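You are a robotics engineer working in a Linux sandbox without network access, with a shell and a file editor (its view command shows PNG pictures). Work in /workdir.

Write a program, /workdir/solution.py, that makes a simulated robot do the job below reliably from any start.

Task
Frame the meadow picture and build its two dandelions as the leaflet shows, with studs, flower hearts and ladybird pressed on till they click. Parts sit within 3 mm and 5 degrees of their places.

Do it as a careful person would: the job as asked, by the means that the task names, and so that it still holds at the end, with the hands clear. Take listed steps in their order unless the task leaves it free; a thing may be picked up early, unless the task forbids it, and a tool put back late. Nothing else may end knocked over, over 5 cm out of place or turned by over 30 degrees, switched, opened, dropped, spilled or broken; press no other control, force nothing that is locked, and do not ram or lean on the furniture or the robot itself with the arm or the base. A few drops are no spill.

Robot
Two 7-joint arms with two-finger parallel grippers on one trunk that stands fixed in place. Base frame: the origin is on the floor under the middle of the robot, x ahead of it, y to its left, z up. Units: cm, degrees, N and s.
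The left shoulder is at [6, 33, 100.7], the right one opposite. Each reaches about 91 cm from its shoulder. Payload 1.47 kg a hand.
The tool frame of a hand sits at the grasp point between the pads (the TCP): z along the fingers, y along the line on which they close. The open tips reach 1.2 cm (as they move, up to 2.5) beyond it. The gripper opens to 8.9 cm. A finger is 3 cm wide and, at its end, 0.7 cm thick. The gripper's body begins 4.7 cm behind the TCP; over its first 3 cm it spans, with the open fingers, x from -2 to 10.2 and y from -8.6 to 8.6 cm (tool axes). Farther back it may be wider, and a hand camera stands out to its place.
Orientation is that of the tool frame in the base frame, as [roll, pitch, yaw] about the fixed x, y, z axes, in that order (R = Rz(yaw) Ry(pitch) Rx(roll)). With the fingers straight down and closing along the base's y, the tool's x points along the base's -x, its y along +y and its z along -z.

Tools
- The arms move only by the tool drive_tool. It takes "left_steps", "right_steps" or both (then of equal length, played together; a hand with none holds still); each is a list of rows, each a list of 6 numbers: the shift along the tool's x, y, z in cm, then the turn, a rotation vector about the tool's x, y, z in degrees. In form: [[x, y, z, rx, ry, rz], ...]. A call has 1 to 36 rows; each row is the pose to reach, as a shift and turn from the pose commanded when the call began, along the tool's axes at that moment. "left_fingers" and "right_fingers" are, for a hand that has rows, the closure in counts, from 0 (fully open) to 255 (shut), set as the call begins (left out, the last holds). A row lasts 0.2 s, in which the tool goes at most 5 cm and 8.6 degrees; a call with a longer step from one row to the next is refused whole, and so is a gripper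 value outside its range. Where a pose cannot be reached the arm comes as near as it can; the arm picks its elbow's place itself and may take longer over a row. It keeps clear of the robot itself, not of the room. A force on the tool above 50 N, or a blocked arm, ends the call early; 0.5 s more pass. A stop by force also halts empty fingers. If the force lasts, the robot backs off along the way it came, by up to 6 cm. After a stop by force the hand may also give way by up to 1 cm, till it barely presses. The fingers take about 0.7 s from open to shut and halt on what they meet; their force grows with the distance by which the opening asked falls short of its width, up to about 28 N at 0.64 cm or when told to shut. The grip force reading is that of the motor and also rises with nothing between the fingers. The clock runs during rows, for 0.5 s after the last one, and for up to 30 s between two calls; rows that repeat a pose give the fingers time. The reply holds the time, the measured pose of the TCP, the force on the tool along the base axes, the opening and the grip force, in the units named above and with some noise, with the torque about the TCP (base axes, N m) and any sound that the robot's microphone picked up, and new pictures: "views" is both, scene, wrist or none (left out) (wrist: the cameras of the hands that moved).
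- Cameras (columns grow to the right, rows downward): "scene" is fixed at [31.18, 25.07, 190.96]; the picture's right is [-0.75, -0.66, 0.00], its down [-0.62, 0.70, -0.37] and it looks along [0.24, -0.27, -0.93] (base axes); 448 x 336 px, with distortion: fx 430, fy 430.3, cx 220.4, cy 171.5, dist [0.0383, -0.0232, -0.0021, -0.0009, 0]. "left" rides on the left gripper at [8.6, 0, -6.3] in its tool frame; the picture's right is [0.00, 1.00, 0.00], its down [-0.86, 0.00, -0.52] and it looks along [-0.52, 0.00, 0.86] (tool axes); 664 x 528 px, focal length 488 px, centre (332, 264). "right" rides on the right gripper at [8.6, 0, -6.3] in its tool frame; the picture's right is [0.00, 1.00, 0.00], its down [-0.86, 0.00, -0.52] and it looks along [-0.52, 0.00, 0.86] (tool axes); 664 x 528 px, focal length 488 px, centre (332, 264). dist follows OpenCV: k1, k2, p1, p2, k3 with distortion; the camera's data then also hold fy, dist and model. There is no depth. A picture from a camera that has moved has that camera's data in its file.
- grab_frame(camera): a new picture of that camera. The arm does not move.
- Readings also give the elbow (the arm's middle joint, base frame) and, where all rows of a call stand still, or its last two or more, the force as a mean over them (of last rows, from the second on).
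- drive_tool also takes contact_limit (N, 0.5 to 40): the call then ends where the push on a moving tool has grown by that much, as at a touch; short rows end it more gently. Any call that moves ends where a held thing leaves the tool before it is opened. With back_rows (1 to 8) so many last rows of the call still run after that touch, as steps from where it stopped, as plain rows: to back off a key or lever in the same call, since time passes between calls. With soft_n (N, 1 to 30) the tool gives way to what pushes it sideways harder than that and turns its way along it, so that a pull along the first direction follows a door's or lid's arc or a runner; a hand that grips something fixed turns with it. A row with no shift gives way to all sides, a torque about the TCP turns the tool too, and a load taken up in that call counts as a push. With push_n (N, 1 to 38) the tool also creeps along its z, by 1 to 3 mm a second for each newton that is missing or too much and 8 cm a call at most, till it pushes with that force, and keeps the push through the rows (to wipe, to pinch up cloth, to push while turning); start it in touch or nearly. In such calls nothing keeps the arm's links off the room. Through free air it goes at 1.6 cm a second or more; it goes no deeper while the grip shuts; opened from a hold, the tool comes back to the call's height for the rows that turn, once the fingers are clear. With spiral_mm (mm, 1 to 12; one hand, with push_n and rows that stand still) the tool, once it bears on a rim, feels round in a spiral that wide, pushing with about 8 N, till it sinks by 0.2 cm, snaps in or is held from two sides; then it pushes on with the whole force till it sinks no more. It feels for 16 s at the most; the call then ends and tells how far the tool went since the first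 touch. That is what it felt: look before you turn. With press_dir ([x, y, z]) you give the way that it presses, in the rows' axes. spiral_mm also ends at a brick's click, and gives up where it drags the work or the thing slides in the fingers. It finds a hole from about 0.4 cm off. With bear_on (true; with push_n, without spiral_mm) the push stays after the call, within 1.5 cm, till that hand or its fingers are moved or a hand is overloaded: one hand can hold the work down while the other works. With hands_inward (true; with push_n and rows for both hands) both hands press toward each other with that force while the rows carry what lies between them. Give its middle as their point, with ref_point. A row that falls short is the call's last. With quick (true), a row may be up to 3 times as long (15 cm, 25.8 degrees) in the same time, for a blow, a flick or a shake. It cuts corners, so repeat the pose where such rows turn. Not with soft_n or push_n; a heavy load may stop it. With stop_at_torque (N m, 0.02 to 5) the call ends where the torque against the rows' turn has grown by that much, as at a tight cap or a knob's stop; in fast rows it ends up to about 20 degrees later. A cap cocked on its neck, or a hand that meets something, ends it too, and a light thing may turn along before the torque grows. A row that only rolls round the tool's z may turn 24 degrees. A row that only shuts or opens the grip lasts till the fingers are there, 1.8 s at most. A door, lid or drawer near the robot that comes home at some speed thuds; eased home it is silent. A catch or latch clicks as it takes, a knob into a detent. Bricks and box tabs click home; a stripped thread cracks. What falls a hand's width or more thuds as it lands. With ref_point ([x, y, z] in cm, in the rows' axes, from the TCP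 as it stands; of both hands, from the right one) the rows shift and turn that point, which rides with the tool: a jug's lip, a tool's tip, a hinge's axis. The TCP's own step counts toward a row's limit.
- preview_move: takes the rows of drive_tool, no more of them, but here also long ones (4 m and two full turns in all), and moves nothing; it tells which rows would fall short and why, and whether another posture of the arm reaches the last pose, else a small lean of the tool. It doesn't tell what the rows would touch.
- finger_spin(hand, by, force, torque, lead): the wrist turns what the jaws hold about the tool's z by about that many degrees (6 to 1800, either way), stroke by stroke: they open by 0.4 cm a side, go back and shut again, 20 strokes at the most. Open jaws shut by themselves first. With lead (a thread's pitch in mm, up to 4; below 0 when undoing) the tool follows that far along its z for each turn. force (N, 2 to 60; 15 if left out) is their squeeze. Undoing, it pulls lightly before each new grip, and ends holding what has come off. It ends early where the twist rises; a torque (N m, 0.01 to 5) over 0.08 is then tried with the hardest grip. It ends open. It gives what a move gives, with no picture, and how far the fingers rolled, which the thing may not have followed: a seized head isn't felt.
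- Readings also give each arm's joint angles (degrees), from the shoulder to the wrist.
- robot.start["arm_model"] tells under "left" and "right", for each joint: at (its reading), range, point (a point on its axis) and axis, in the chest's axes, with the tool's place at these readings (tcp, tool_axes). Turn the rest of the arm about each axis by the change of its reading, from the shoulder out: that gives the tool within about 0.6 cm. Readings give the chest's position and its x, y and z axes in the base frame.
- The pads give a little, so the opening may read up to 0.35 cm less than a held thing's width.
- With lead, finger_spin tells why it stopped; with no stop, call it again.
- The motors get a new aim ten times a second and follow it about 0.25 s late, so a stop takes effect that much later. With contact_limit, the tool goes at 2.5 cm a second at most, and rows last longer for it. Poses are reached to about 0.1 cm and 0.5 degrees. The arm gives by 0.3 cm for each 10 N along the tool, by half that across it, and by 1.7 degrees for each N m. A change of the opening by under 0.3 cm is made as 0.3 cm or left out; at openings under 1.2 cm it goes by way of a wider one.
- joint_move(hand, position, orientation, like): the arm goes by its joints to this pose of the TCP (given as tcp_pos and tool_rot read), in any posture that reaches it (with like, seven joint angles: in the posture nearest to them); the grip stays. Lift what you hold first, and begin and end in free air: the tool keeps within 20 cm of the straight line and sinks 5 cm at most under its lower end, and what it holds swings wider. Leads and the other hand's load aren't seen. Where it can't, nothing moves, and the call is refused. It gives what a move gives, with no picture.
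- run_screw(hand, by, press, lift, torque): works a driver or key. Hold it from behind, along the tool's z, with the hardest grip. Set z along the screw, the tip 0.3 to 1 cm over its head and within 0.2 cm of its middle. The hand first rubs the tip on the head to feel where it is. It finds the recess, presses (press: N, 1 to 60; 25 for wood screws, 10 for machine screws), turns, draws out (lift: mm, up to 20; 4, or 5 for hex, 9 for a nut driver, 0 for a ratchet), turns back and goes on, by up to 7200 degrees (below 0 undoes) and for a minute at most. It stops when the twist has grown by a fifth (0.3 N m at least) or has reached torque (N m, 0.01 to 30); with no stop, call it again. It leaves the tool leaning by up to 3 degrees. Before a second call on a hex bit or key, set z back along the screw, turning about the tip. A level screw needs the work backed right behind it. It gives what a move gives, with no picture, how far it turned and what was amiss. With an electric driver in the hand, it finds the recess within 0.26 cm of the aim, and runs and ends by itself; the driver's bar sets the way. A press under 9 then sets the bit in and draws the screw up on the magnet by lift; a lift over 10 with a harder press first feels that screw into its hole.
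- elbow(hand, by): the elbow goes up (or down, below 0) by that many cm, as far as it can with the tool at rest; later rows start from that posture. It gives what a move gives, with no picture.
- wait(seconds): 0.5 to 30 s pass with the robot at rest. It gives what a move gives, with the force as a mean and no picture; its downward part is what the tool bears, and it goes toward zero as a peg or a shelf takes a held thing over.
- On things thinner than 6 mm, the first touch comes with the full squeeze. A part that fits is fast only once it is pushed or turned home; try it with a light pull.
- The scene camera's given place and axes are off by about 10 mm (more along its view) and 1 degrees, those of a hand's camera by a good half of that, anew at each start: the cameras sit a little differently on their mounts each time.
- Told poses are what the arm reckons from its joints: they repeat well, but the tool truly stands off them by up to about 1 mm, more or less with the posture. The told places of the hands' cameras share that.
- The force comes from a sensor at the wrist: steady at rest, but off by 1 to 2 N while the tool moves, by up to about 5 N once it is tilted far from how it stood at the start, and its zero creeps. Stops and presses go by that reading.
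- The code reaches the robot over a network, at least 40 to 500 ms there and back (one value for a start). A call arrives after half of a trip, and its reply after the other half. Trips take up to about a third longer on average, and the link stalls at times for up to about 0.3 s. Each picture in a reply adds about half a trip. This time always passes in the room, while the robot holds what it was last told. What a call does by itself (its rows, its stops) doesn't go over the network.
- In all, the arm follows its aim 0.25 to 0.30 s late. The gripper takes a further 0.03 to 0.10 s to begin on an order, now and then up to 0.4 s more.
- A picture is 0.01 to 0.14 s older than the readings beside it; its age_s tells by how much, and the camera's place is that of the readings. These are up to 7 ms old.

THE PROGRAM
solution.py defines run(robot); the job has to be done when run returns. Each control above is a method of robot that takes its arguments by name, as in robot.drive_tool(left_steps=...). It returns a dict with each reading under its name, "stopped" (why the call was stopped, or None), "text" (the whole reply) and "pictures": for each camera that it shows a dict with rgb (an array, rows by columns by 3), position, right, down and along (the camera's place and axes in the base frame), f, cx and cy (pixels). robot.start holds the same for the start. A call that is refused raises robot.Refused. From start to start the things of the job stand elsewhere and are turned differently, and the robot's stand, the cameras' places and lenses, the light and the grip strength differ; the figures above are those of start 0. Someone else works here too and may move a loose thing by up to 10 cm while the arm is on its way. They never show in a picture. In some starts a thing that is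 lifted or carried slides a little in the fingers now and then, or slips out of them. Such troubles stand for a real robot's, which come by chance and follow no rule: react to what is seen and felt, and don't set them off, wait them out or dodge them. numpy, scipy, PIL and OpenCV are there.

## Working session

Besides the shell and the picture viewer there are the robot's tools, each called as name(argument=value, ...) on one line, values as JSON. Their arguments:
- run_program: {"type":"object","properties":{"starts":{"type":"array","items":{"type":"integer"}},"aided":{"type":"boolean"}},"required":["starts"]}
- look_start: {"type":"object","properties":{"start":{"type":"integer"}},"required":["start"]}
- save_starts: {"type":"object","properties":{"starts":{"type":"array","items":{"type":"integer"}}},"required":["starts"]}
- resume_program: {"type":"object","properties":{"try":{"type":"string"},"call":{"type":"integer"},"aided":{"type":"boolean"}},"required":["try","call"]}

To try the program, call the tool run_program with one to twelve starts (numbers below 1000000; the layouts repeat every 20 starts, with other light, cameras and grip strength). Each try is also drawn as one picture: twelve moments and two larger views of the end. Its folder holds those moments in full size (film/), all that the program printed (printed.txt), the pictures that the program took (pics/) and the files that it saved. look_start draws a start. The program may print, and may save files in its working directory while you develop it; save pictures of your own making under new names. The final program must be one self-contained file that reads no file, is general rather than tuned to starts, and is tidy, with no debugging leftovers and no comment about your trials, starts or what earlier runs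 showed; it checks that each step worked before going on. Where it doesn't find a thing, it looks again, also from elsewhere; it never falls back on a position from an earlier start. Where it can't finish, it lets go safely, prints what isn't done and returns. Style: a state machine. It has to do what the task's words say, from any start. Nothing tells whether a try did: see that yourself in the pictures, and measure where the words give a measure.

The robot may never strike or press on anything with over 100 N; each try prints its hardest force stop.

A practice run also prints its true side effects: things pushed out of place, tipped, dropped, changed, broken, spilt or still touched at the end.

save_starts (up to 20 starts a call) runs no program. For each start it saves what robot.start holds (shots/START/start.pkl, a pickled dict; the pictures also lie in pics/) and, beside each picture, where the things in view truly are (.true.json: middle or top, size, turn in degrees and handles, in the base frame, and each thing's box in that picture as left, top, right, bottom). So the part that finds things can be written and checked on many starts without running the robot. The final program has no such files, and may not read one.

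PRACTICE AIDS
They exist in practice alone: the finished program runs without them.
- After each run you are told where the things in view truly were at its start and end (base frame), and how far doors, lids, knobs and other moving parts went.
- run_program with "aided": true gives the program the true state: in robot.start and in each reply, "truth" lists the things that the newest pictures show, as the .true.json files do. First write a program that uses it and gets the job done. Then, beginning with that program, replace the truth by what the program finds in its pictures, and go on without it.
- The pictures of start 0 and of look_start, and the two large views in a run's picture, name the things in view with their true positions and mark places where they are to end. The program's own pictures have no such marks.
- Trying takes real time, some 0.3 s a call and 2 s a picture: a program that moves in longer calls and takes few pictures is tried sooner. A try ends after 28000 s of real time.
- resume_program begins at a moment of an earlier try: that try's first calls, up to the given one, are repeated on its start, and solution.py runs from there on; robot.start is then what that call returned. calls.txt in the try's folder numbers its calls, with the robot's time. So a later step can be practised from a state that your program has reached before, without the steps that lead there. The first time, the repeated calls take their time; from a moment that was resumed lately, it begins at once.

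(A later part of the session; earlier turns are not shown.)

run_program(starts=[0,1,3])

```text
start 0: the program ran to its end; ended at 694 s after 342 calls; force stops 0; side effects: none; picture: runs/021_start0/film.png
truly, at the start (base frame, cm): long frame rail middle [46.1, 1.5, 74.9], turned -90.0 degrees; short frame rail middle [78.2, -31.9, 74.9], turned 98.0 degrees; long frame rail middle [52.2, -1.7, 74.9], turned -95.0 degrees; short frame rail middle [59.9, -36.0, 74.9], turned 91.0 degrees; calyx middle [58.3, 29.6, 74.4], turned -48.0 degrees; wide petal ring middle [52.0, 21.1, 74.4], turned -24.0 degrees; small petal ring middle [69.1, 24.2, 74.4], turned 82.0 degrees; calyx middle [76.1, 34.0, 74.4], turned 49.0 degrees; wide petal ring middle [61.0, 20.1, 74.4], turned -55.0 degrees; small petal ring middle [81.2, 26.6, 74.4], turned -8.0 degrees; corner stud middle [65.0, -24.3, 74.7], turned -154.0 degrees; corner stud middle [45.5, -31.3, 74.7], turned -47.0 degrees; corner stud middle [45.7, -22.6, 74.7], turned -114.0 degrees; corner stud middle [67.2, -33.1, 74.7], turned 20.0 degrees; flower heart middle [66.8, 39.1, 74.7], turned -75.0 degrees; flower heart middle [45.6, 20.0, 74.7], turned 61.0 degrees
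truly, at the end (base frame, cm): long frame rail middle [65.0, -7.5, 76.1], turned 90.0 degrees; short frame rail middle [56.1, 4.1, 76.1], turned -180.0 degrees; long frame rail middle [47.5, -7.7, 76.1], turned -90.0 degrees; short frame rail middle [56.3, -19.3, 76.1], turned -179.0 degrees; calyx middle [58.4, -2.5, 76.1], turned -92.0 degrees; wide petal ring middle [58.4, -2.4, 77.0], turned -39.0 degrees; small petal ring middle [69.1, 24.2, 74.4], turned 82.0 degrees; calyx middle [59.3, -10.6, 76.1], turned 19.0 degrees; wide petal ring middle [61.0, 20.1, 74.4], turned -55.0 degrees; small petal ring middle [81.2, 26.6, 74.4], turned -8.0 degrees; corner stud middle [65.1, -19.3, 77.9], turned -142.0 degrees; corner stud middle [47.5, 4.0, 77.9], turned -4.0 degrees; corner stud middle [47.6, -19.4, 77.7], turned -99.0 degrees; corner stud middle [64.9, 4.1, 77.9], turned 52.0 degrees; flower heart middle [66.8, 39.1, 74.7], turned -75.0 degrees; flower heart middle [45.6, 20.0, 74.7], turned 61.0 degrees
1] left wind 178 lean 0 cost 3.7 spot None | call 288 pic 58 t 598 real 320
    cam [61.08, 20.16, 83.1] [0.02, -0.16, 0.12] [-0.04, 0.03, 0.01]
PICK: the white wide ring is not where it was
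RECOVER | call 292 pic 59 t 603 
SEARCH | call 294 pic 59 t 607 ['white wide ring']
    cam [62.64, 13.92, 96.08] [0.0, -0.17, 0.12] [-0.0, -0.01, -0.0]
PICK white wide ring [61.1 20. ] left wind 178 lean 0 cost 3.7 spot None | call 297 pic 60 t 611 real 326
    cam [61.1, 20.03, 83.07] [0.02, -0.13, 0.11] [0.01, -0.01, -0.02]
PICK: the white wide ring is not where it was
RECOVER | call 300 pic 61 t 617 
SEARCH | call 302 pic 61 t 620 ['white wide ring']
    cam [69.63, 23.91, 107.46] [-0.01, -0.14, 0.13] [-0.0, -0.0, -0.04]
PICK white wide ring [61.1 20.1] left wind 178 lean 0 cost 3.7 spot None | call 306 pic 62 t 626 real 333
    cam [61.07, 20.12, 83.06] [0.01, -0.19, 0.14] [-0.04, 0.03, -0.03]
PICK: the white wide ring is not where it was
RECOVER | call 310 pic 63 t 634 
SEARCH | call 312 pic 63 t 637 ['white wide ring']
    cam [62.2, 23.36, 90.81] [-0.03, -0.14, 0.12] [-0.02, 0.0, 0.05]
PICK white wide ring [61.1 20.1] left wind 178 lean 0 cost 3.7 spot None | call 315 pic 64 t 642 real 340
    cam [61.09, 20.08, 83.09] [-0.0, -0.15, 0.13] [-0.0, -0.03, 0.0]
PICK: the white wide ring is not where it was
RECOVER | call 318 pic 65 t 649 
SEARCH | call 320 pic 65 t 652 ['white wide ring']
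    cam [55.15, 25.75, 99.62] [-0.05, -0.15, 0.11] [-0.03, 0.03, -0.01]
PICK white wide ring [61.1 20.1] left wind 178 lean 0 cost 3.7 spot None | call 324 pic 66 t 660 real 349
    cam [61.09, 20.1, 83.12] [-0.01, -0.17, 0.11] [-0.01, 0.0, 0.03]
PICK: the white wide ring is not where it was
RECOVER | call 328 pic 67 t 668 
SEARCH | call 330 pic 67 t 672 ['white wide ring']
    cam [47.76, 16.33, 110.26] [-0.06, -0.15, 0.13] [0.0, 0.02, -0.01]
PICK white wide ring [61.2 20. ] left wind 178 lean 0 cost 3.7 spot None | call 334 pic 68 t 679 real 357
    cam [61.18, 20.06, 83.12] [-0.0, -0.15, 0.11] [-0.01, 0.03, 0.03]
PICK: the white wide ring is not where it was
RECOVER | call 338 pic 69 t 688 
CHOOSE: no way to bring a white wide ring to its seat
RECOVER | call 340 pic 69 t 691 
CHOOSE: no way to bring a white wide ring to its seat
GIVE_UP | call 342 pic 69 t 694 
Not done: white wide ring (right flower), orange small ring (left flower), grey small ring (right flower), yellow heart (left flower), brown heart (right flower), ladybird (meadow)
END calls 342 pics 69 t 693.9 real 362

start 1: the program ran to its end; ended at 868 s after 425 calls; force stops 0; side effects: none; picture: runs/021_start1/film.png
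truly, at the start (base frame, cm): long frame rail middle [40.8, -1.0, 74.9], turned 99.0 degrees; short frame rail middle [53.5, -21.8, 74.9], turned -13.0 degrees; long frame rail middle [47.6, -0.3, 74.9], turned -88.0 degrees; short frame rail middle [55.3, -28.7, 74.9], turned 180.0 degrees; calyx middle [83.1, 28.0, 74.4], turned 8.0 degrees; wide petal ring middle [66.2, 33.2, 74.4], turned -83.0 degrees; small petal ring middle [63.7, 14.5, 74.4], turned -111.0 degrees; calyx middle [50.2, 32.0, 74.4], turned 101.0 degrees; wide petal ring middle [51.4, 19.3, 74.4], turned 22.0 degrees; small petal ring middle [75.0, 25.3, 74.4], turned 77.0 degrees; corner stud middle [41.7, -35.7, 74.7], turned 145.0 degrees; corner stud middle [44.4, -40.3, 74.7], turned 161.0 degrees; corner stud middle [75.3, -29.3, 74.7], turned -58.0 degrees; corner stud middle [50.2, -34.0, 74.7], turned 100.0 degrees; flower heart middle [38.2, 18.8, 74.7], turned -172.0 degrees; flower heart middle [59.2, 29.6, 74.7], turned -115.0 degrees
truly, at the end (base frame, cm): long frame rail middle [65.9, -3.6, 76.1], turned -90.0 degrees; short frame rail middle [57.2, -15.4, 76.1], turned 0.0 degrees; long frame rail middle [48.5, -3.7, 76.1], turned -90.0 degrees; short frame rail middle [57.3, 8.1, 76.1], turned -180.0 degrees; calyx middle [60.2, -6.7, 76.1], turned -6.0 degrees; wide petal ring middle [66.2, 33.2, 74.4], turned -83.0 degrees; small petal ring middle [63.7, 14.5, 74.4], turned -111.0 degrees; calyx middle [59.4, 1.5, 76.1], turned 56.0 degrees; wide petal ring middle [51.4, 19.3, 74.4], turned 22.0 degrees; small petal ring middle [75.0, 25.3, 74.4], turned 77.0 degrees; corner stud middle [48.4, 8.0, 77.9], turned -172.0 degrees; corner stud middle [65.9, 8.1, 77.9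], turned -160.0 degrees; corner stud middle [65.9, -15.3, 77.9], turned -42.0 degrees; corner stud middle [48.5, -15.4, 77.9], turned 142.0 degrees; flower heart middle [38.2, 18.8, 74.7], turned -172.0 degrees; flower heart middle [59.2, 29.6, 74.7], turned -115.0 degrees
.1, 0.12] [-0.01, 0.01, 0.05]
PICK: the yellow wide ring is not where it was
RECOVER | call 370 pic 77 t 769 
SEARCH | call 372 pic 77 t 772 ['yellow wide ring']
    cam [69.42, 27.65, 96.05] [0.13, -0.09, 0.1] [0.0, -0.0, 0.02]
PICK yellow wide ring [66.2 33.2] left wind 180 lean 0 cost 3.9 spot None | call 375 pic 78 t 777 real 408
    cam [66.22, 33.22, 83.07] [0.13, -0.04, 0.07] [-0.02, -0.0, 0.06]
PICK: the yellow wide ring is not where it was
RECOVER | call 378 pic 79 t 783 
SEARCH | call 380 pic 79 t 786 ['yellow wide ring']
    cam [71.01, 37.94, 107.93] [0.1, -0.03, 0.1] [0.04, -0.06, -0.07]
PICK yellow wide ring [66.2 33.2] left wind 180 lean 0 cost 3.9 spot None | call 384 pic 80 t 793 real 415
    cam [66.21, 33.21, 83.02] [0.17, -0.07, 0.08] [-0.02, -0.0, 0.01]
PICK: the yellow wide ring is not where it was
RECOVER | call 388 pic 81 t 800 
SEARCH | call 390 pic 81 t 803 ['yellow wide ring']
    cam [66.32, 36.87, 90.7] [0.11, -0.06, 0.09] [0.01, -0.02, -0.01]
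PICK yellow wide ring [66.2 33.2] left wind 180 lean 0 cost 3.9 spot None | call 393 pic 82 t 809 real 421
    cam [66.27, 33.19, 83.0] [0.15, -0.05, 0.07] [0.02, -0.02, -0.01]
PICK: the yellow wide ring is not where it was
RECOVER | call 396 pic 83 t 815 
SEARCH | call 398 pic 83 t 819 ['yellow wide ring']
    cam [59.11, 37.29, 99.59] [0.1, -0.05, 0.09] [0.01, -0.06, 0.01]
PICK yellow wide ring [66.3 33.2] left wind 180 lean 0 cost 3.9 spot None | call 402 pic 84 t 826 real 429
    cam [66.27, 33.19, 83.01] [0.15, -0.07, 0.08] [0.01, -0.01, 0.0]
PICK: the yellow wide ring is not where it was
RECOVER | call 406 pic 85 t 835 
SEARCH | call 408 pic 85 t 838 ['yellow wide ring']
    cam [53.96, 24.97, 110.18] [0.1, -0.09, 0.11] [-0.02, -0.0, -0.04]
    cam [29.97, 16.26, 110.18] [0.09, -0.04, 0.13] [0.02, -0.07, -0.04]
PICK yellow wide ring [66.1 33.1] left wind 180 lean 0 cost 3.9 spot None | call 415 pic 87 t 851 real 440
    cam [66.14, 33.0, 83.01] [0.14, -0.04, 0.09] [-0.01, -0.08, 0.0]
PICK: the yellow wide ring is not where it was
RECOVER | call 421 pic 88 t 862 
CHOOSE: no way to bring a yellow wide ring to its seat
RECOVER | call 423 pic 88 t 865 
CHOOSE: no way to bring a yellow wide ring to its seat
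GIVE_UP | call 425 pic 88 t 868 
Not done: yellow wide ring (left flower), white wide ring (right flower), orange small ring (left flower), grey small ring (right flower), yellow heart (left flower), brown heart (right flower), ladybird (meadow)
END calls 425 pics 88 t 867.9 real 447

start 3: the program ran to its end; ended at 823 s after 417 calls; force stops 0; side effects: none; picture: runs/021_start3/film.png
truly, at the start (base frame, cm): long frame rail middle [46.6, -1.7, 74.9], turned -90.0 degrees; short frame rail middle [68.6, -21.7, 74.9], turned 12.0 degrees; long frame rail middle [52.4, 2.3, 74.9], turned -88.0 degrees; short frame rail middle [78.6, -34.0, 74.9], turned -30.0 degrees; calyx middle [61.8, 15.1, 74.4], turned 0.0 degrees; wide petal ring middle [43.8, 28.7, 74.4], turned -132.0 degrees; small petal ring middle [53.6, 19.0, 74.4], turned 174.0 degrees; calyx middle [70.6, 15.0, 74.4], turned 101.0 degrees; wide petal ring middle [54.8, 36.3, 74.4], turned 127.0 degrees; small petal ring middle [60.1, 22.2, 74.4], turned -179.0 degrees; corner stud middle [45.8, -27.4, 74.7], turned 10.0 degrees; corner stud middle [59.5, -33.6, 74.7], turned -22.0 degrees; corner stud middle [54.8, -27.3, 74.7], turned -132.0 degrees; corner stud middle [44.2, -19.0, 74.7], turned 140.0 degrees; flower heart middle [41.8, 18.0, 74.7], turned -179.0 degrees; flower heart middle [47.6, 21.7, 74.7], turned -32.0 degrees
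truly, at the end (base frame, cm): long frame rail middle [75.2, -3.5, 76.1], turned 91.0 degrees; short frame rail middle [66.7, -15.2, 76.1], turned 0.0 degrees; long frame rail middle [57.9, -3.5, 76.1], turned -90.0 degrees; short frame rail middle [66.5, 8.2, 76.1], turned 0.0 degrees; calyx middle [68.7, 1.7, 76.1], turned 1.0 degrees; wide petal ring middle [68.7, 1.7, 77.0], turned -148.0 degrees; small petal ring middle [68.7, 1.7, 77.9], turned 159.0 degrees; calyx middle [69.5, -6.5, 76.1], turned 131.0 degrees; wide petal ring middle [69.6, -6.5, 77.0], turned 83.0 degrees; small petal ring middle [69.5, -6.4, 77.9], turned 152.0 degrees; corner stud middle [57.8, 8.1, 77.9], turned 36.0 degrees; corner stud middle [75.2, 8.2, 77.9], turned 34.0 degrees; corner stud middle [75.3, -15.1, 77.9], turned -116.0 degrees; corner stud middle [57.9, -15.2, 77.9], turned 129.0 degrees; flower heart middle [68.7, 1.7, 79.2], turned -179.0 degrees; flower heart middle [69.6, -6.5, 79.2], turned -62.0 degrees
0]
    board 0.8 [-0.03, -0.01, 0.0] -0.02 pegs 1.0 [-0.01, -0.01, 0.0]
    insert 0.33 0.85 [0.09, -0.01] [0.1, 0.13, -0.05]
    press 14.0 False 0.3 [1.6, 0.5, 1.6] [0.08, -0.03]
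    press 20.0 True 0.02 [-4.7, 4.8, 17.8] [0.14, 0.0]
    cam [64.1, 1.6, 83.18] [0.1, 0.06, 0.09] [-0.07, -0.02, -0.13]
    board 0.82 [0.0, -0.01, -0.01] 0.21 pegs 0.0 [0.0, 0.0, 0.0]
    check yellow heart (left flower) 0.94 [0.08, -0.01, 0.1] 0.46
PICK brown heart [47.6 21.7] right wind 187 lean 0 cost 4.5 spot None | call 358 pic 69 t 716 real 396
    cam [47.57, 21.69, 83.27] [-0.04, 0.01, -0.04] [-0.0, 0.03, 0.07]
    cam [64.34, -7.1, 83.49] [-0.06, -0.0, -0.04] [-0.03, -0.01, 0.05]
    grip 0.95 [0.04, -0.0, -0.11] [0.0, -2.08, -0.0]
    board 0.74 [0.01, 0.04, 0.06] -0.25 pegs 1.0 [-0.02, -0.01, 0.0]
    insert 0.2 0.85 [0.1, 0.03] [0.13, 0.17, -0.03]
    press 14.0 False 0.16 [0.4, -0.5, 1.3] [0.03, 0.03]
    press 20.0 True -0.06 [-6.7, -2.8, 18.7] [0.11, 0.03]
    cam [65.07, -6.65, 83.2] [-0.06, 0.02, -0.02] [-0.01, -0.01, -0.05]
    board 0.89 [0.01, 0.01, 0.03] 0.01 pegs 1.0 [0.0, 0.0, 0.0]
    check brown heart (right flower) 0.82 [0.01, 0.02, 0.06] 0.38
PICK ladybird [ 49.5 -18.7] right wind 213 lean 0 cost 1.8 spot None | call 384 pic 72 t 762 real 430
    cam [49.53, -18.78, 83.23] [-0.03, 0.04, -0.04] [-0.01, -0.05, 0.03]
PICK ladybird [ 49.6 -18.7] right wind 212 lean 0 cost 2.0 spot None | call 388 pic 73 t 768 real 433
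    cam [49.64, -18.75, 83.23] [-0.05, 0.01, -0.05] [0.05, -0.03, 0.05]
    cam [58.68, -9.51, 83.47] [-0.06, -0.01, -0.04] [0.05, -0.01, 0.03]
    grip 0.85 [0.08, -0.0, -0.14] [0.0, 1.93, 0.0]
    board 0.73 [-0.01, -0.01, 0.07] -0.06 pegs 1.0 [0.02, -0.01, 0.0]
    insert 0.22 0.85 [0.04, -0.05] [0.13, -0.1, 0.12]
    press 14.0 True 0.05 [-0.2, -0.4, 0.4] [0.01, -0.06]
    cam [58.61, -10.44, 83.26] [-0.08, 0.01, -0.03] [-0.03, 0.0, 0.01]
    board 0.74 [0.01, 0.05, 0.04] -0.01 pegs 0.0 [0.0, 0.0, 0.0]
    check ladybird (meadow) 0.88 [0.0, -0.0, 0.03] 0.47
RESTORE | call 403 pic 76 t 796 
SLIDE | call 403 pic 76 t 796 [4.46, 0.02, 0.06]
    cam [53.46, -0.58, 84.93] [-0.07, 0.03, -0.01] [-0.04, 0.01, 0.02]
    board 0.71 [0.05, -0.02, 0.0] -0.01 pegs 0.0 [0.0, 0.0, 0.0]
    cam [57.98, -3.53, 83.18] [-0.07, 0.03, -0.01] [0.01, -0.01, -0.02]
    board 0.92 [-0.0, 0.14, 0.04] -0.01 pegs 0.0 [0.0, 0.0, 0.0]
    slid [-0.05, 0.16, -0.06] 0.28
RESTORE | call 413 pic 78 t 816 
The picture is finished.
END calls 417 pics 78 t 822.6 real 469
```

```bash
cd /workdir; for s in 0 1 3; do echo == $s; grep -v ' cam ' runs/021_start$s/printed.txt | cut -c1-200 | head -150; done
```

```text
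== 0
FIND_BOARD | call 0 pic 0 t 0 
CALIBRATE | call 4 pic 1 t 6 
    cal [0.17, 0.18, 0.11, 0.18] [66.68, 1.49, 74.12] -0.05 [0.23, 0.4, 1.22]
    cal [0.15, 0.28, 0.19, 0.19, 0.22, 0.23] [66.69, 1.5, 74.02] 0.02 [0.11, 0.27, 1.33]
    cal [0.18, 0.29, 0.11, 0.16] [66.84, 1.47, 74.09] -0.03 [0.44, 0.5, -0.06]
    cal [0.25, 0.3, 0.15, 0.31, 0.27, 0.24] [66.84, 1.48, 74.12] 0.08 [0.38, 0.4, -0.08]
PICK long rail [52.5 -1.9] left wind 126 lean 0 cost 1.7 spot None | call 66 pic 21 t 163 real 102
    grip 0.8 [0.01, 0.01, -0.01] [-0.07, 0.4, 0.05]
    board 0.93 [-0.03, -0.02, -0.01] -0.03 pegs 1.0 [-0.0, 0.0, 0.0]
    insert -0.03 2.65 [0.01, -0.09] [-0.2, 0.03, 0.01]
    board 0.85 [0.04, -0.05, 0.01] -0.08 pegs 1.0 [-0.01, 0.0, 0.0]
    check long rail (near side) 0.86 [0.02, -0.05, 0.09] 0.71
SLIDE | call 83 pic 24 t 198 [-6.0, -3.0, 0.0]
    board 0.88 [0.01, 0.03, -0.02] 0.04 pegs 0.97 [-0.03, -0.01, 0.0]
    board 0.55 [0.11, 0.01, -0.01] 0.23 pegs 0.91 [0.0, -0.0, 0.0]
    slid [0.12, -0.03, 0.0] 0.26
PICK long rail [46.2  1.5] left wind 132 lean 0 cost 3.7 spot None | call 93 pic 26 t 218 real 128
    grip 0.85 [-0.01, 0.02, 0.03] [-0.04, 0.3, 0.13]
    board 0.81 [-0.02, 0.05, -0.02] -0.15 pegs 0.99 [-0.0, -0.01, 0.0]
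    insert -0.01 2.65 [0.04, 0.01] [0.1, -0.26, -0.15]
    board 0.78 [0.01, 0.05, 0.03] -0.18 pegs 0.92 [0.01, -0.01, 0.0]
    check long rail (far side) 0.79 [-0.01, -0.02, 0.08] 0.23
PICK short rail [ 60.  -36.2] right wind 272 lean 0 cost 3.3 spot None | call 108 pic 29 t 249 real 144
    grip 0.91 [-0.02, -0.02, -0.01] [-0.46, 0.31, 0.14]
    board 0.82 [-0.14, -0.03, 0.0] 0.15 pegs 0.99 [0.0, 0.01, 0.0]
    insert -0.03 2.65 [0.02, -0.0] [-0.06, 0.31, 0.1]
    board 0.75 [-0.05, -0.0, 0.06] -0.07 pegs 0.93 [0.02, -0.01, 0.0]
    check short rail (right side) 0.78 [0.04, 0.01, 0.04] 0.41
PICK short rail [ 78.2 -31.9] right wind 275 lean 6 cost 6.7 spot None | call 129 pic 32 t 291 real 161
    grip 0.75 [-0.1, 0.01, 0.11] [-0.15, -0.19, -0.07]
    board 0.9 [0.04, 0.03, -0.01] 0.42 pegs 0.56 [-0.0, -0.03, 0.0]
    insert 0.11 2.65 [0.02, 0.03] [0.05, -0.18, -0.16]
    board 0.85 [-0.06, 0.02, 0.04] -0.27 pegs 0.97 [0.03, -0.0, 0.0]
    check short rail (left side) 0.91 [0.06, 0.01, -0.02] 0.54
PICK stud [ 45.8 -22.7] right wind 180 lean 0 cost 1.7 spot None | call 146 pic 35 t 322 real 176
    grip 0.94 [0.02, -0.01, -0.07] [-0.0, -2.54, -0.0]
    board 0.78 [-0.14, -0.01, -0.07] 0.18 pegs 0.67 [0.02, -0.0, 0.0]
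    insert 0.3 0.85 [0.07, 0.04] [-0.11, -0.02, 0.05]
    press 14.0 True 0.14 [-0.6, 0.1, -0.8] [0.07, 0.06]
    board 0.81 [-0.09, -0.06, -0.07] -0.09 pegs 0.67 [0.0, -0.01, 0.0]
    check stud (near right corner) 0.94 [0.11, 0.04, -0.03] 0.31
SLIDE | call 163 pic 38 t 356 [-4.5, -6.0, 0.0]
    board 0.7 [0.16, 0.01, 0.03] -0.18 pegs 1.0 [0.01, -0.01, 0.0]
    board 0.62 [0.05, 0.05, 0.07] 0.07 pegs 0.0 [0.0, 0.0, 0.0]
    slid [0.12, 0.12, 0.0] 0.25
PICK stud [ 65.1 -24.3] right wind 232 lean 0 cost 1.1 spot None | call 173 pic 40 t 375 real 201
    grip 0.99 [-0.0, -0.01, 0.03] [0.0, 0.0, -0.0]
    board 0.86 [-0.01, -0.1, -0.05] 0.11 pegs 0.78 [-0.0, -0.03, 0.0]
    insert 0.23 0.85 [0.04, 0.02] [-0.08, 0.05, 0.01]
    press 14.0 False 0.23 [-0.7, 0.0, 0.9] [0.07, 0.06]
    press 20.0 False -0.15 [-5.9, -0.2, 16.5] [0.16, 0.12]
    press 26.0 False -0.15 [-5.9, -0.5, 16.8] [0.16, 0.12]
    board 0.89 [-0.01, 0.0, -0.1] -0.05 pegs 0.0 [0.0, 0.0, 0.0]
    check stud (far right corner) 0.97 [0.07, -0.02, 0.13] 0.16
PICK stud [ 45.5 -31.2] right wind 177 lean 0 cost 4.6 spot None | call 191 pic 43 t 408 real 220
    grip 0.93 [-0.01, -0.01, 0.0] [-0.0, -0.63, 0.0]
    board 0.81 [-0.06, -0.02, -0.08] -0.13 pegs 0.92 [0.06, 0.0, 0.0]
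    insert 0.25 0.85 [0.05, 0.04] [0.05, 0.23, -0.02]
    press 14.0 False 0.23 [0.3, 0.0, 0.4] [0.01, 0.01]
    press 20.0 False -0.05 [-0.2, -0.6, 1.6] [0.13, 0.11]
    press 26.0 False -0.09 [-5.9, -5.4, 19.2] [0.17, 0.15]
    board 0.74 [-0.07, 0.01, -0.09] 0.06 pegs 0.0 [0.0, 0.0, 0.0]
    check stud (near left corner) 0.99 [0.13, 0.05, 0.12] 0.45
PICK stud [ 67.1 -33. ] right wind 180 lean 0 cost 4.8 spot None | call 211 pic 46 t 449 real 245
    grip 0.95 [0.07, -0.02, -0.09] [0.0, -2.24, 0.0]
    board 0.86 [0.12, 0.03, -0.04] 0.21 pegs 0.78 [0.02, -0.04, 0.0]
    insert 0.31 0.85 [0.08, 0.02] [-0.14, -0.15, 0.01]
    press 14.0 False 0.27 [-0.3, -0.7, 1.0] [0.16, 0.06]
    press 20.0 False 0.05 [-5.9, -3.8, 16.5] [0.27, 0.15]
    press 26.0 False 0.05 [-5.9, -3.5, 16.7] [0.28, 0.15]
    board 0.82 [-0.01, 0.06, -0.03] -0.08 pegs 1.0 [0.0, -0.02, 0.0]
    check stud (far left corner) 1.0 [0.11, 0.01, 0.13] 0.68
PICK calyx [58.5 29.7] left wind 184 lean 0 cost 4.1 spot None | call 232 pic 49 t 487 real 269
    grip 1.0 [-0.03, 0.01, 0.01] [-0.0, -0.03, -0.0]
    board 0.83 [0.12, -0.07, -0.01] -0.27 pegs 1.0 [-0.0, 0.01, 0.0]
    insert -0.01 3.55 [0.02, -0.06] [0.02, 0.02, 0.01]
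    board 0.9 [0.0, -0.0, 0.01] 0.03 pegs 0.97 [0.0, 0.01, 0.0]
    check calyx (left flower) 1.0 [0.02, -0.06, -0.02] 0.43
PICK calyx [76.4 34. ] left wind 179 lean 0 cost 5.8 spot None | call 253 pic 52 t 526 real 287
    grip 1.0 [0.03, 0.01, 0.0] [-0.0, -0.14, 0.0]
    board 0.96 [-0.04, 0.02, -0.01] 0.11 pegs 0.97 [0.01, -0.0, 0.0]
    insert 0.0 3.55 [0.02, -0.01] [0.07, 0.12, 0.03]
    board 0.95 [0.02, 0.01, 0.01] 0.02 pegs 0.94 [-0.0, -0.0, 0.0]
    check calyx (right flower) 0.67 [-0.1, 0.07, 0.07] 0.52
PICK yellow wide ring [52.2 21.2] left wind 179 lean 0 cost 3.0 spot None | call 271 pic 55 t 564 real 304
    grip 1.0 [-0.02, 0.01, 0.03] [0.0, -0.11, 0.0]
    board 0.84 [0.01, 0.02, -0.0] 0.05 pegs 0.98 [0.0, -0.01, 0.0]
    insert -0.02 2.65 [0.04, -0.01] [-0.09, -0.16, 0.05]
    board 0.8 [0.01, -0.04, -0.01] -0.21 pegs 0.99 [0.01, 0.0, 0.0]
    check yellow wide ring (left flower) 1.0 [0.03, 0.01, 0.0] 0.57
PICK white wide ring [61.1 20.1] left wind 178 lean 0 cost 3.7 spot None | call 288 pic 58 t 598 real 320
PICK: the white wide ring is not where it was
RECOVER | call 292 pic 59 t 603 
SEARCH | call 294 pic 59 t 607 ['white wide ring']
PICK white wide ring [61.1 20. ] left wind 178 lean 0 cost 3.7 spot None | call 297 pic 60 t 611 real 326
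PICK: the white wide ring is not where it was
RECOVER | call 300 pic 61 t 617 
SEARCH | call 302 pic 61 t 620 ['white wide ring']
PICK white wide ring [61.1 20.1] left wind 178 lean 0 cost 3.7 spot None | call 306 pic 62 t 626 real 333
PICK: the white wide ring is not where it was
RECOVER | call 310 pic 63 t 634 
SEARCH | call 312 pic 63 t 637 ['white wide ring']
PICK white wide ring [61.1 20.1] left wind 178 lean 0 cost 3.7 spot None | call 315 pic 64 t 642 real 340
PICK: the white wide ring is not where it was
RECOVER | call 318 pic 65 t 649 
SEARCH | call 320 pic 65 t 652 ['white wide ring']
PICK white wide ring [61.1 20.1] left wind 178 lean 0 cost 3.7 spot None | call 324 pic 66 t 660 real 349
PICK: the white wide ring is not where it was
RECOVER | call 328 pic 67 t 668 
SEARCH | call 330 pic 67 t 672 ['white wide ring']
PICK white wide ring [61.2 20. ] left wind 178 lean 0 cost 3.7 spot None | call 334 pic 68 t 679 real 357
PICK: the white wide ring is not where it was
RECOVER | call 338 pic 69 t 688 
CHOOSE: no way to bring a white wide ring to its seat
RECOVER | call 340 pic 69 t 691 
CHOOSE: no way to bring a white wide ring to its seat
GIVE_UP | call 342 pic 69 t 694 
Not done: white wide ring (right flower), orange small ring (left flower), grey small ring (right flower), yellow heart (left flower), brown heart (right flower), ladybird (meadow)
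END calls 342 pics 69 t 693.9 real 362
== 1
FIND_BOARD | call 0 pic 0 t 0 
CALIBRATE | call 3 pic 1 t 8 
    cal [0.17, 0.3, 0.16, 0.24] [61.67, -3.59, 73.89] -0.11 [-0.36, -0.02, 0.29]
    cal [0.21, 0.38, 0.21, 0.23, 0.21, 0.22] [61.68, -3.58, 73.92] -0.0 [-0.43, -0.06, 0.27]
    cal [0.16, 0.22, 0.13, 0.14] [61.73, -3.49, 74.02] 0.0 [-0.13, -0.47, 0.28]
    cal [0.21, 0.26, 0.14, 0.18, 0.24, 0.2] [61.74, -3.47, 74.04] 0.01 [-0.18, -0.48, 0.26]
SEARCH | call 67 pic 21 t 168 ['short rail', 'orange small ring']
SEARCH | call 123 pic 36 t 279 ['yellow wide ring']
PICK long rail [47.6 -0.3] left wind 306 lean 0 cost 1.4 spot None | call 151 pic 43 t 336 real 193
    grip 0.8 [0.04, 0.01, 0.06] [-0.03, 0.25, 0.07]
    board 0.84 [0.03, -0.01, -0.03] 0.02 pegs 1.0 [0.01, -0.01, 0.0]
    insert 0.02 2.65 [0.03, -0.05] [0.05, 0.13, -0.06]
    board 0.8 [0.03, 0.03, 0.03] -0.04 pegs 1.0 [-0.04, -0.01, 0.0]
    check long rail (near side) 0.94 [0.04, -0.05, 0.06] 0.22
SLIDE | call 167 pic 46 t 367 [-4.5, 0.0, 0.0]
    board 0.87 [0.01, 0.05, -0.06] -0.01 pegs 0.96 [-0.02, -0.02, 0.0]
    board 0.88 [0.01, -0.13, 0.05] 0.02 pegs 0.79 [0.01, 0.01, 0.0]
    slid [-0.0, -0.2, 0.0] 0.03
PICK long rail [40.8 -1. ] left wind 147 lean 0 cost 3.7 spot None | call 177 pic 48 t 387 real 216
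    grip 0.75 [-0.05, 0.01, 0.07] [-0.03, 0.19, -0.0]
    board 0.74 [0.07, 0.09, 0.02] -0.03 pegs 1.0 [0.0, -0.0, 0.0]
    insert -0.02 2.65 [0.02, -0.03] [0.09, -0.27, -0.2]
    board 0.78 [-0.05, -0.01, -0.01] -0.22 pegs 0.95 [-0.0, -0.0, 0.0]
    check long rail (far side) 0.77 [0.0, -0.01, 0.01] 0.17
PICK short rail [ 53.5 -21.8] left wind 37 lean 0 cost 1.3 spot None | call 192 pic 51 t 418 real 231
    grip 0.95 [-0.03, 0.01, -0.01] [0.01, 0.3, 0.07]
    board 0.83 [-0.01, 0.02, 0.01] 0.13 pegs 0.8 [0.01, -0.01, 0.0]
    insert -0.03 2.65 [0.02, -0.03] [0.11, 0.2, -0.04]
    board 0.8 [-0.05, -0.03, 0.01] 0.06 pegs 0.81 [0.01, 0.02, 0.0]
    check short rail (right side) 0.89 [-0.02, -0.02, 0.02] 0.39
PICK short rail [ 55.4 -28.8] right wind 175 lean 0 cost 4.9 spot None | call 207 pic 54 t 450 real 246
    grip 0.88 [-0.04, 0.04, -0.06] [0.35, -0.94, 0.18]
    board 0.95 [0.01, -0.06, 0.06] -0.31 pegs 0.95 [-0.02, 0.01, 0.0]
    insert -0.0 2.65 [-0.02, -0.01] [0.05, 0.14, 0.02]
    board 0.73 [-0.0, -0.06, 0.02] 0.34 pegs 0.88 [0.01, 0.01, 0.0]
    check short rail (left side) 0.68 [-0.02, -0.01, 0.0] 0.35
PICK stud [ 50.1 -34.1] right wind 181 lean 0 cost 2.6 spot None | call 229 pic 57 t 493 real 266
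    grip 0.97 [0.05, 0.03, -0.07] [0.0, -3.18, 0.0]
    board 0.78 [-0.13, -0.07, -0.11] -0.2 pegs 0.44 [-0.01, -0.01, 0.0]
    insert 1.01 0.85 [-0.0, -0.02] [0.06, -0.1, 0.03]
    # 244 drive_tool stopped in row 2 (right hand): it sank and bears again, or is held from two sides; the commanded pose is now the measured one [('the right tool went since the first touch', [0.03,
    spiral 0.32 [0.04, 0.07]
    press 14.0 False 0.19 [0.6, 0.4, 3.7] [0.14, 0.14]
    press 20.0 False 0.18 [0.2, 0.3, 4.1] [0.15, 0.14]
    press 26.0 False 0.17 [0.3, 0.6, 4.3] [0.16, 0.14]
    board 0.79 [-0.02, 0.01, -0.08] -0.03 pegs 0.62 [0.02, 0.0, 0.0]
    check stud (near right corner) 1.0 [0.08, 0.06, 0.09] 0.3
PICK stud [ 75.3 -29.3] right wind 72 lean 0 cost 2.5 spot None | call 250 pic 60 t 541 real 294
    grip 0.99 [-0.06, 0.03, 0.07] [-0.0, 0.43, -0.0]
    board 0.81 [0.03, 0.07, -0.07] -0.02 pegs 0.85 [0.04, 0.02, 0.0]
    insert 0.21 0.85 [0.04, -0.01] [-0.13, 0.0, -0.03]
    press 14.0 False -0.14 [-0.5, -0.8, 1.3] [0.11, 0.07]
    press 20.0 False -0.18 [-6.2, -2.9, 16.8] [0.16, 0.04]
    press 26.0 False -0.18 [-6.3, -2.8, 16.9] [0.16, 0.04]
    board 0.74 [-0.02, -0.02, -0.03] 0.34 pegs 0.0 [0.0, 0.0, 0.0]
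    check stud (far right corner) 1.0 [0.1, -0.0, 0.1] 0.76
PICK stud [ 41.7 -35.8] right wind 169 lean 0 cost 5.6 spot None | call 269 pic 63 t 577 real 312
    grip 0.95 [0.07, 0.02, -0.09] [0.0, -3.03, 0.0]
    board 0.76 [-0.01, -0.03, -0.12] -0.24 pegs 0.77 [0.05, -0.02, 0.0]
    insert 0.33 0.85 [0.04, 0.01] [0.03, -0.06, 0.11]
    press 14.0 False 0.17 [0.3, -0.6, 0.9] [0.05, -0.0]
    press 20.0 False 0.15 [0.6, 0.0, 2.0] [0.08, 0.05]
    press 26.0 False 0.11 [-5.0, -5.9, 22.8] [0.16, 0.11]
    board 0.78 [-0.04, 0.01, -0.09] 0.04 pegs 0.0 [0.0, 0.0, 0.0]
    check stud (near left corner) 1.0 [-0.02, -0.02, 0.09] 0.44
PICK stud [ 44.4 -40.3] right wind 176 lean 7 cost 7.2 spot None | call 289 pic 66 t 618 real 335
    grip 0.96 [0.04, 0.0, -0.05] [0.0, -1.26, 0.0]
    board 0.91 [0.03, 0.07, -0.04] 0.09 pegs 1.0 [-0.01, 0.02, 0.0]
    insert 0.23 0.85 [0.05, 0.01] [-0.1, -0.22, 0.06]
    press 14.0 False -0.02 [0.1, -0.3, 1.7] [0.09, 0.04]
    press 20.0 False -0.06 [-3.6, -2.7, 14.8] [0.16, 0.1]
    press 26.0 False -0.06 [-3.6, -2.5, 14.6] [0.16, 0.1]
    board 0.8 [-0.03, -0.02, -0.04] -0.05 pegs 1.0 [-0.03, -0.05, 0.0]
    check stud (far left corner) 1.0 [0.04, 0.04, 0.1] 0.7
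PICK calyx [50.2 32.1] left wind 181 lean 0 cost 4.0 spot None | call 313 pic 69 t 663 real 359
    grip 1.0 [-0.0, 0.0, 0.04] [-0.0, 0.54, -0.0]
    board 0.86 [0.1, 0.1, 0.01] 0.11 pegs 1.0 [-0.01, 0.0, 0.0]
    insert -0.01 3.55 [0.05, -0.04] [-0.1, -0.1, -0.01]
    board 0.83 [-0.02, 0.01, -0.01] -0.07 pegs 1.0 [0.01, -0.0, 0.0]
    check calyx (left flower) 1.0 [0.05, -0.05, -0.02] 0.53
PICK calyx [83.1 28. ] left wind 184 lean 22 cost 1.8 spot [74. 33.] | call 334 pic 72 t 703 real 376
PICK calyx [74. 33.] left wind 180 lean 0 cost 5.1 spot None | call 349 pic 73 t 730 real 385
    grip 1.0 [0.03, 0.0, -0.01] [-0.0, -0.38, 0.0]
    board 0.69 [-0.03, -0.03, 0.0] -0.02 pegs 0.86 [0.04, 0.0, 0.0]
    insert 0.03 3.55 [0.02, -0.03] [0.14, -0.26, -0.04]
    board 0.85 [0.03, -0.01, -0.0] -0.1 pegs 0.86 [-0.01, -0.0, 0.0]
    check calyx (right flower) 1.0 [0.0, -0.01, 0.01] 0.37
PICK yellow wide ring [66.3 33.2] left wind 180 lean 0 cost 3.9 spot None | call 365 pic 76 t 762 real 401
PICK: the yellow wide ring is not where it was
RECOVER | call 370 pic 77 t 769 
SEARCH | call 372 pic 77 t 772 ['yellow wide ring']
PICK yellow wide ring [66.2 33.2] left wind 180 lean 0 cost 3.9 spot None | call 375 pic 78 t 777 real 408
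PICK: the yellow wide ring is not where it was
RECOVER | call 378 pic 79 t 783 
SEARCH | call 380 pic 79 t 786 ['yellow wide ring']
PICK yellow wide ring [66.2 33.2] left wind 180 lean 0 cost 3.9 spot None | call 384 pic 80 t 793 real 415
PICK: the yellow wide ring is not where it was
RECOVER | call 388 pic 81 t 800 
SEARCH | call 390 pic 81 t 803 ['yellow wide ring']
PICK yellow wide ring [66.2 33.2] left wind 180 lean 0 cost 3.9 spot None | call 393 pic 82 t 809 real 421
PICK: the yellow wide ring is not where it was
RECOVER | call 396 pic 83 t 815 
SEARCH | call 398 pic 83 t 819 ['yellow wide ring']
PICK yellow wide ring [66.3 33.2] left wind 180 lean 0 cost 3.9 spot None | call 402 pic 84 t 826 real 429
PICK: the yellow wide ring is not where it was
RECOVER | call 406 pic 85 t 835 
SEARCH | call 408 pic 85 t 838 ['yellow wide ring']
PICK yellow wide ring [66.1 33.1] left wind 180 lean 0 cost 3.9 spot None | call 415 pic 87 t 851 real 440
PICK: the yellow wide ring is not where it was
RECOVER | call 421 pic 88 t 862 
CHOOSE: no way to bring a yellow wide ring to its seat
RECOVER | call 423 pic 88 t 865 
CHOOSE: no way to bring a yellow wide ring to its seat
GIVE_UP | call 425 pic 88 t 868 
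Not done: yellow wide ring (left flower), white wide ring (right flower), orange small ring (left flower), grey small ring (right flower), yellow heart (left flower), brown heart (right flower), ladyb
END calls 425 pics 88 t 867.9 real 447
== 3
FIND_BOARD | call 0 pic 0 t 0 
CALIBRATE | call 3 pic 1 t 9 
    cal [0.13, 0.2, 0.1, 0.14] [66.69, -3.51, 73.85] -0.17 [-0.57, 0.32, -0.71]
    cal [0.19, 0.28, 0.21, 0.2, 0.21, 0.23] [66.68, -3.49, 73.98] 0.0 [-0.62, 0.36, -0.82]
    cal [0.18, 0.25, 0.13, 0.14] [66.67, -3.51, 73.99] -0.05 [-0.33, -0.02, 0.33]
    cal [0.2, 0.25, 0.19, 0.19, 0.21, 0.16] [66.67, -3.52, 74.04] 0.01 [-0.38, 0.01, 0.28]
PICK long rail [52.4  2.3] left wind 129 lean 0 cost 1.9 spot None | call 65 pic 21 t 161 real 101
    grip 0.8 [-0.06, -0.0, 0.03] [0.07, -0.21, -0.09]
    board 0.91 [-0.02, -0.01, -0.0] -0.01 pegs 0.99 [0.01, 0.01, 0.0]
    insert -0.0 2.65 [0.04, -0.04] [0.11, 0.07, 0.22]
    board 0.82 [0.03, -0.0, 0.02] 0.17 pegs 0.89 [-0.01, 0.01, 0.0]
    check long rail (near side) 0.75 [0.02, -0.01, 0.13] 0.7
SLIDE | call 81 pic 24 t 193 [-4.5, 0.0, 0.0]
    board 0.84 [-0.0, -0.01, 0.02] -0.04 pegs 1.0 [-0.0, -0.0, 0.0]
    board 0.75 [-0.0, -0.11, 0.06] 0.05 pegs 0.76 [0.03, 0.01, 0.0]
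    slid [0.06, -0.12, 0.0] 0.19
PICK long rail [46.6 -1.7] right wind 228 lean 0 cost 3.9 spot None | call 91 pic 26 t 210 real 125
    grip 0.81 [-0.05, -0.01, 0.04] [-0.08, 0.11, -0.11]
    board 0.87 [0.02, 0.06, 0.06] -0.14 pegs 0.98 [0.01, 0.0, 0.0]
    insert -0.03 2.65 [0.01, -0.01] [-0.31, 0.11, 0.27]
    board 0.85 [0.0, -0.04, 0.05] 0.14 pegs 0.95 [-0.01, 0.01, 0.0]
    check long rail (far side) 0.86 [0.02, -0.02, 0.09] 0.82
PICK short rail [ 68.6 -21.7] right wind 182 lean 0 cost 1.6 spot None | call 113 pic 29 t 253 real 145
    grip 0.94 [-0.0, 0.0, 0.01] [0.16, 0.55, -0.11]
    board 0.87 [-0.0, -0.0, 0.06] 0.2 pegs 0.84 [-0.02, 0.0, 0.0]
    insert -0.03 2.65 [0.03, 0.02] [-0.16, -0.15, -0.27]
    board 0.87 [0.01, 0.04, -0.02] -0.04 pegs 0.93 [-0.03, 0.01, 0.0]
    check short rail (right side) 0.9 [0.02, -0.01, -0.03] 0.4
PICK short rail [ 78.6 -34.1] right wind 330 lean 0 cost 5.8 spot None | call 127 pic 32 t 281 real 159
    grip 0.78 [-0.03, 0.01, 0.01] [0.27, 0.2, 0.04]
    board 0.75 [-0.02, -0.04, 0.09] -0.24 pegs 0.87 [0.06, 0.04, 0.0]
    insert -0.08 2.65 [0.02, -0.01] [-0.03, 0.1, 0.16]
    board 0.74 [-0.07, -0.03, 0.04] -0.11 pegs 0.9 [0.06, 0.02, 0.0]
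    check short rail (left side) 0.81 [0.01, -0.01, 0.01] 0.6
PICK stud [ 44.1 -18.9] right wind 175 lean 0 cost 1.6 spot None | call 145 pic 35 t 314 real 174
    grip 0.98 [0.03, 0.01, -0.06] [-0.0, -1.79, 0.0]
    board 0.84 [-0.11, 0.0, -0.04] 0.23 pegs 0.43 [0.03, -0.0, 0.0]
    insert 0.27 0.85 [0.03, -0.01] [0.2, 0.04, -0.05]
    press 14.0 False 0.0 [0.7, -0.3, 0.9] [0.08, 0.04]
    press 20.0 False -0.01 [-0.1, -0.6, 2.3] [0.11, 0.06]
    press 26.0 False -0.03 [-6.7, -2.7, 22.1] [0.17, 0.07]
    board 0.91 [-0.06, -0.02, -0.06] -0.23 pegs 0.31 [0.02, 0.03, 0.0]
    check stud (near right corner) 1.0 [0.07, -0.01, 0.03] 0.68
PICK stud [ 54.7 -27.3] right wind 173 lean 0 cost 2.8 spot None | call 163 pic 38 t 352 real 193
    grip 0.98 [0.02, 0.0, -0.07] [-0.0, -1.83, -0.0]
    board 0.81 [0.13, -0.06, 0.06] 0.11 pegs 1.0 [-0.01, 0.01, 0.0]
    insert 0.14 0.85 [0.05, 0.03] [-0.2, -0.02, -0.05]
    press 14.0 False -0.06 [0.4, -0.2, 1.0] [0.07, 0.05]
    press 20.0 False -0.09 [-4.7, -2.1, 16.4] [0.18, 0.04]
    press 26.0 False -0.09 [-4.6, -2.1, 16.4] [0.18, 0.04]
    board 0.81 [0.01, -0.02, 0.03] -0.01 pegs 1.0 [-0.03, 0.02, 0.0]
    check stud (far right corner) 0.98 [0.02, 0.02, 0.15] 0.67
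PICK stud [ 45.9 -27.4] right wind 187 lean 0 cost 4.7 spot None | call 181 pic 41 t 385 real 211
    grip 0.97 [-0.06, 0.0, -0.11] [0.0, -1.96, 0.0]
    board 0.84 [-0.07, -0.03, -0.11] -0.06 pegs 1.0 [0.07, 0.01, 0.0]
    insert 0.31 0.85 [0.06, 0.08] [-0.25, -0.03, -0.01]
    press 14.0 False 0.14 [1.0, 1.2, 0.7] [0.04, 0.06]
    press 20.0 False 0.14 [-0.3, -0.4, 1.4] [0.09, 0.11]
    press 26.0 False 0.1 [-6.1, -5.0, 19.7] [0.16, 0.14]
    board 0.82 [0.04, 0.02, -0.05] 0.2 pegs 0.0 [0.0, 0.0, 0.0]
    check stud (near left corner) 0.98 [0.06, 0.05, 0.08] 0.61
PICK stud [ 59.5 -33.5] right wind 181 lean 0 cost 0.0 spot [ 44. -19.] | call 201 pic 44 t 428 real 239
PICK stud [ 44. -19.] left wind 174 lean 0 cost 5.1 spot None | call 216 pic 45 t 454 real 251
    grip 0.98 [-0.01, 0.02, -0.0] [-0.0, 0.05, -0.0]
    board 0.91 [-0.02, 0.0, 0.01] 0.07 pegs 0.97 [0.02, -0.02, 0.0]
    insert 0.13 0.85 [0.06, -0.04] [0.03, 0.05, -0.05]
    press 14.0 False -0.12 [-3.0, 1.6, 13.2] [0.15, -0.12]
    press 20.0 False -0.12 [-3.0, 1.6, 13.3] [0.15, -0.12]
    press 26.0 False -0.12 [-2.9, 1.5, 13.2] [0.15, -0.12]
    board 0.91 [-0.04, 0.01, -0.01] 0.12 pegs 0.98 [0.0, -0.02, 0.0]
    check stud (far left corner) 0.92 [0.11, -0.04, 0.09] 0.77
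PICK calyx [61.7 15.1] left wind 153 lean 0 cost 1.7 spot None | call 242 pic 48 t 497 real 275
    grip 1.0 [-0.05, 0.01, 0.01] [-0.0, -0.4, -0.0]
    board 0.87 [-0.02, 0.04, -0.01] -0.13 pegs 1.0 [0.02, -0.01, 0.0]
    insert 0.01 3.55 [0.04, -0.04] [-0.07, -0.07, -0.03]
    board 0.87 [-0.01, -0.02, 0.01] 0.01 pegs 0.88 [-0.01, -0.01, 0.0]
    check calyx (left flower) 1.0 [0.08, -0.02, -0.01] 0.47
PICK calyx [70.5 15.1] left wind 150 lean 7 cost 3.3 spot None | call 256 pic 51 t 524 real 289
    grip 0.98 [-0.0, 0.01, 0.02] [-0.0, -0.98, -0.0]
    board 0.9 [-0.03, 0.02, 0.01] -0.19 pegs 0.87 [0.02, -0.0, 0.0]
    insert 0.01 3.55 [0.02, -0.05] [-0.1, 0.01, -0.16]
    board 0.86 [0.01, 0.01, 0.01] -0.11 pegs 0.96 [-0.01, 0.0, 0.0]
    check calyx (right flower) 0.5 [-0.11, 0.03, 0.04] 0.3
PICK yellow wide ring [43.8 28.7] left wind 186 lean 0 cost 4.1 spot None | call 271 pic 54 t 553 real 303
    grip 1.0 [-0.0, 0.01, 0.04] [0.0, 0.21, 0.0]
    board 0.79 [0.01, -0.02, 0.01] 0.29 pegs 0.83 [0.01, 0.01, 0.0]
    insert 0.01 2.65 [0.07, 0.0] [-0.15, -0.18, 0.01]
    board 0.75 [-0.04, 0.04, -0.03] 0.08 pegs 0.73 [0.03, -0.01, 0.0]
    check yellow wide ring (left flower) 1.0 [0.06, 0.0, -0.01] 0.42
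PICK white wide ring [54.8 36.3] left wind 206 lean 7 cost 5.8 spot None | call 289 pic 57 t 588 real 320
    grip 0.92 [0.02, 0.01, 0.03] [0.0, 0.13, 0.0]
    board 0.92 [0.01, -0.03, 0.03] -0.23 pegs 0.95 [0.01, 0.0, 0.0]
    insert -0.03 2.65 [0.04, 0.04] [-0.08, -0.32, 0.01]
    board 0.88 [0.06, -0.0, 0.04] -0.02 pegs 0.96 [-0.03, -0.01, 0.0]
    check white wide ring (right flower) 1.0 [0.02, 0.05, 0.01] 0.16
PICK orange small ring [53.6 19. ] left wind 181 lean 0 cost 2.5 spot None | call 307 pic 60 t 622 real 337
    grip 0.98 [-0.12, 0.01, 0.01] [-0.0, -0.66, 0.0]
    board 0.85 [-0.03, -0.0, -0.01] 0.16 pegs 0.97 [0.01, -0.0, 0.0]
    insert -0.01 1.75 [0.07, -0.0] [0.13, 0.23, 0.02]
    board 0.89 [-0.01, 0.04, 0.01] -0.03 pegs 0.93 [0.01, -0.01, 0.0]
    check orange small ring (left flower) 0.67 [-0.08, 0.04, 0.06] 0.33
PICK grey small ring [60.1 22.1] left wind 176 lean 7 cost 4.0 spot None | call 323 pic 63 t 652 real 352
    grip 0.93 [-0.04, 0.01, -0.03] [-0.0, -1.73, 0.0]
    board 0.97 [-0.01, -0.03, 0.03] 0.04 pegs 0.97 [-0.01, 0.02, 0.0]
    insert 0.02 1.75 [0.05, -0.06] [0.16, 0.03, 0.03]
    board 0.94 [0.04, 0.0, 0.05] 0.01 pegs 0.97 [-0.0, 0.01, 0.0]
    check grey small ring (right flower) 1.0 [0.0, -0.04, 0.03] 0.18
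PICK yellow heart [41.8 18.1] left wind 203 lean 0 cost 3.7 spot None | call 339 pic 66 t 681 real 368
    grip 0.91 [0.09, 0.01, -0.1] [-0.0, -2.03, 0.0]
    board 0.8 [-0.03, -0.01, 0.0] -0.02 pegs 1.0 [-0.01, -0.01, 0.0]
    insert 0.33 0.85 [0.09, -0.01] [0.1, 0.13, -0.05]
    press 14.0 False 0.3 [1.6, 0.5, 1.6] [0.08, -0.03]
    press 20.0 True 0.02 [-4.7, 4.8, 17.8] [0.14, 0.0]
    board 0.82 [0.0, -0.01, -0.01] 0.21 pegs 0.0 [0.0, 0.0, 0.0]
    check yellow heart (left flower) 0.94 [0.08, -0.01, 0.1] 0.46
PICK brown heart [47.6 21.7] right wind 187 lean 0 cost 4.5 spot None | call 358 pic 69 t 716 real 396
    grip 0.95 [0.04, -0.0, -0.11] [0.0, -2.08, -0.0]
    board 0.74 [0.01, 0.04, 0.06] -0.25 pegs 1.0 [-0.02, -0.01, 0.0]
    insert 0.2 0.85 [0.1, 0.03] [0.13, 0.17, -0.03]
    press 14.0 False 0.16 [0.4, -0.5, 1.3] [0.03, 0.03]
    press 20.0 True -0.06 [-6.7, -2.8, 18.7] [0.11, 0.03]
    board 0.89 [0.01, 0.01, 0.03] 0.01 pegs 1.0 [0.0, 0.0, 0.0]
    check brown heart (right flower) 0.82 [0.01, 0.02, 0.06] 0.38
PICK ladybird [ 49.5 -18.7] right wind 213 lean 0 cost 1.8 spot None | call 384 pic 72 t 762 real 430
PICK ladybird [ 49.6 -18.7] right wind 212 lean 0 cost 2.0 spot None | call 388 pic 73 t 768 real 433
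    grip 0.85 [0.08, -0.0, -0.14] [0.0, 1.93, 0.0]
    board 0.73 [-0.01, -0.01, 0.07] -0.06 pegs 1.0 [0.02, -0.01, 0.0]
    insert 0.22 0.85 [0.04, -0.05] [0.13, -0.1, 0.12]
    press 14.0 True 0.05 [-0.2, -0.4, 0.4] [0.01, -0.06]
    board 0.74 [0.01, 0.05, 0.04] -0.01 pegs 0.0 [0.0, 0.0, 0.0]
    check ladybird (meadow) 0.88 [0.0, -0.0, 0.03] 0.47
RESTORE | call 403 pic 76 t 796 
SLIDE | call 403 pic 76 t 796 [4.46, 0.02, 0.06]
    board 0.71 [0.05, -0.02, 0.0] -0.01 pegs 0.0 [0.0, 0.0, 0.0]
    board 0.92 [-0.0, 0.14, 0.04] -0.01 pegs 0.0 [0.0, 0.0, 0.0]
    slid [-0.05, 0.16, -0.06] 0.28
RESTORE | call 413 pic 78 t 816 
The picture is finished.
END calls 417 pics 78 t 822.6 real 469
```

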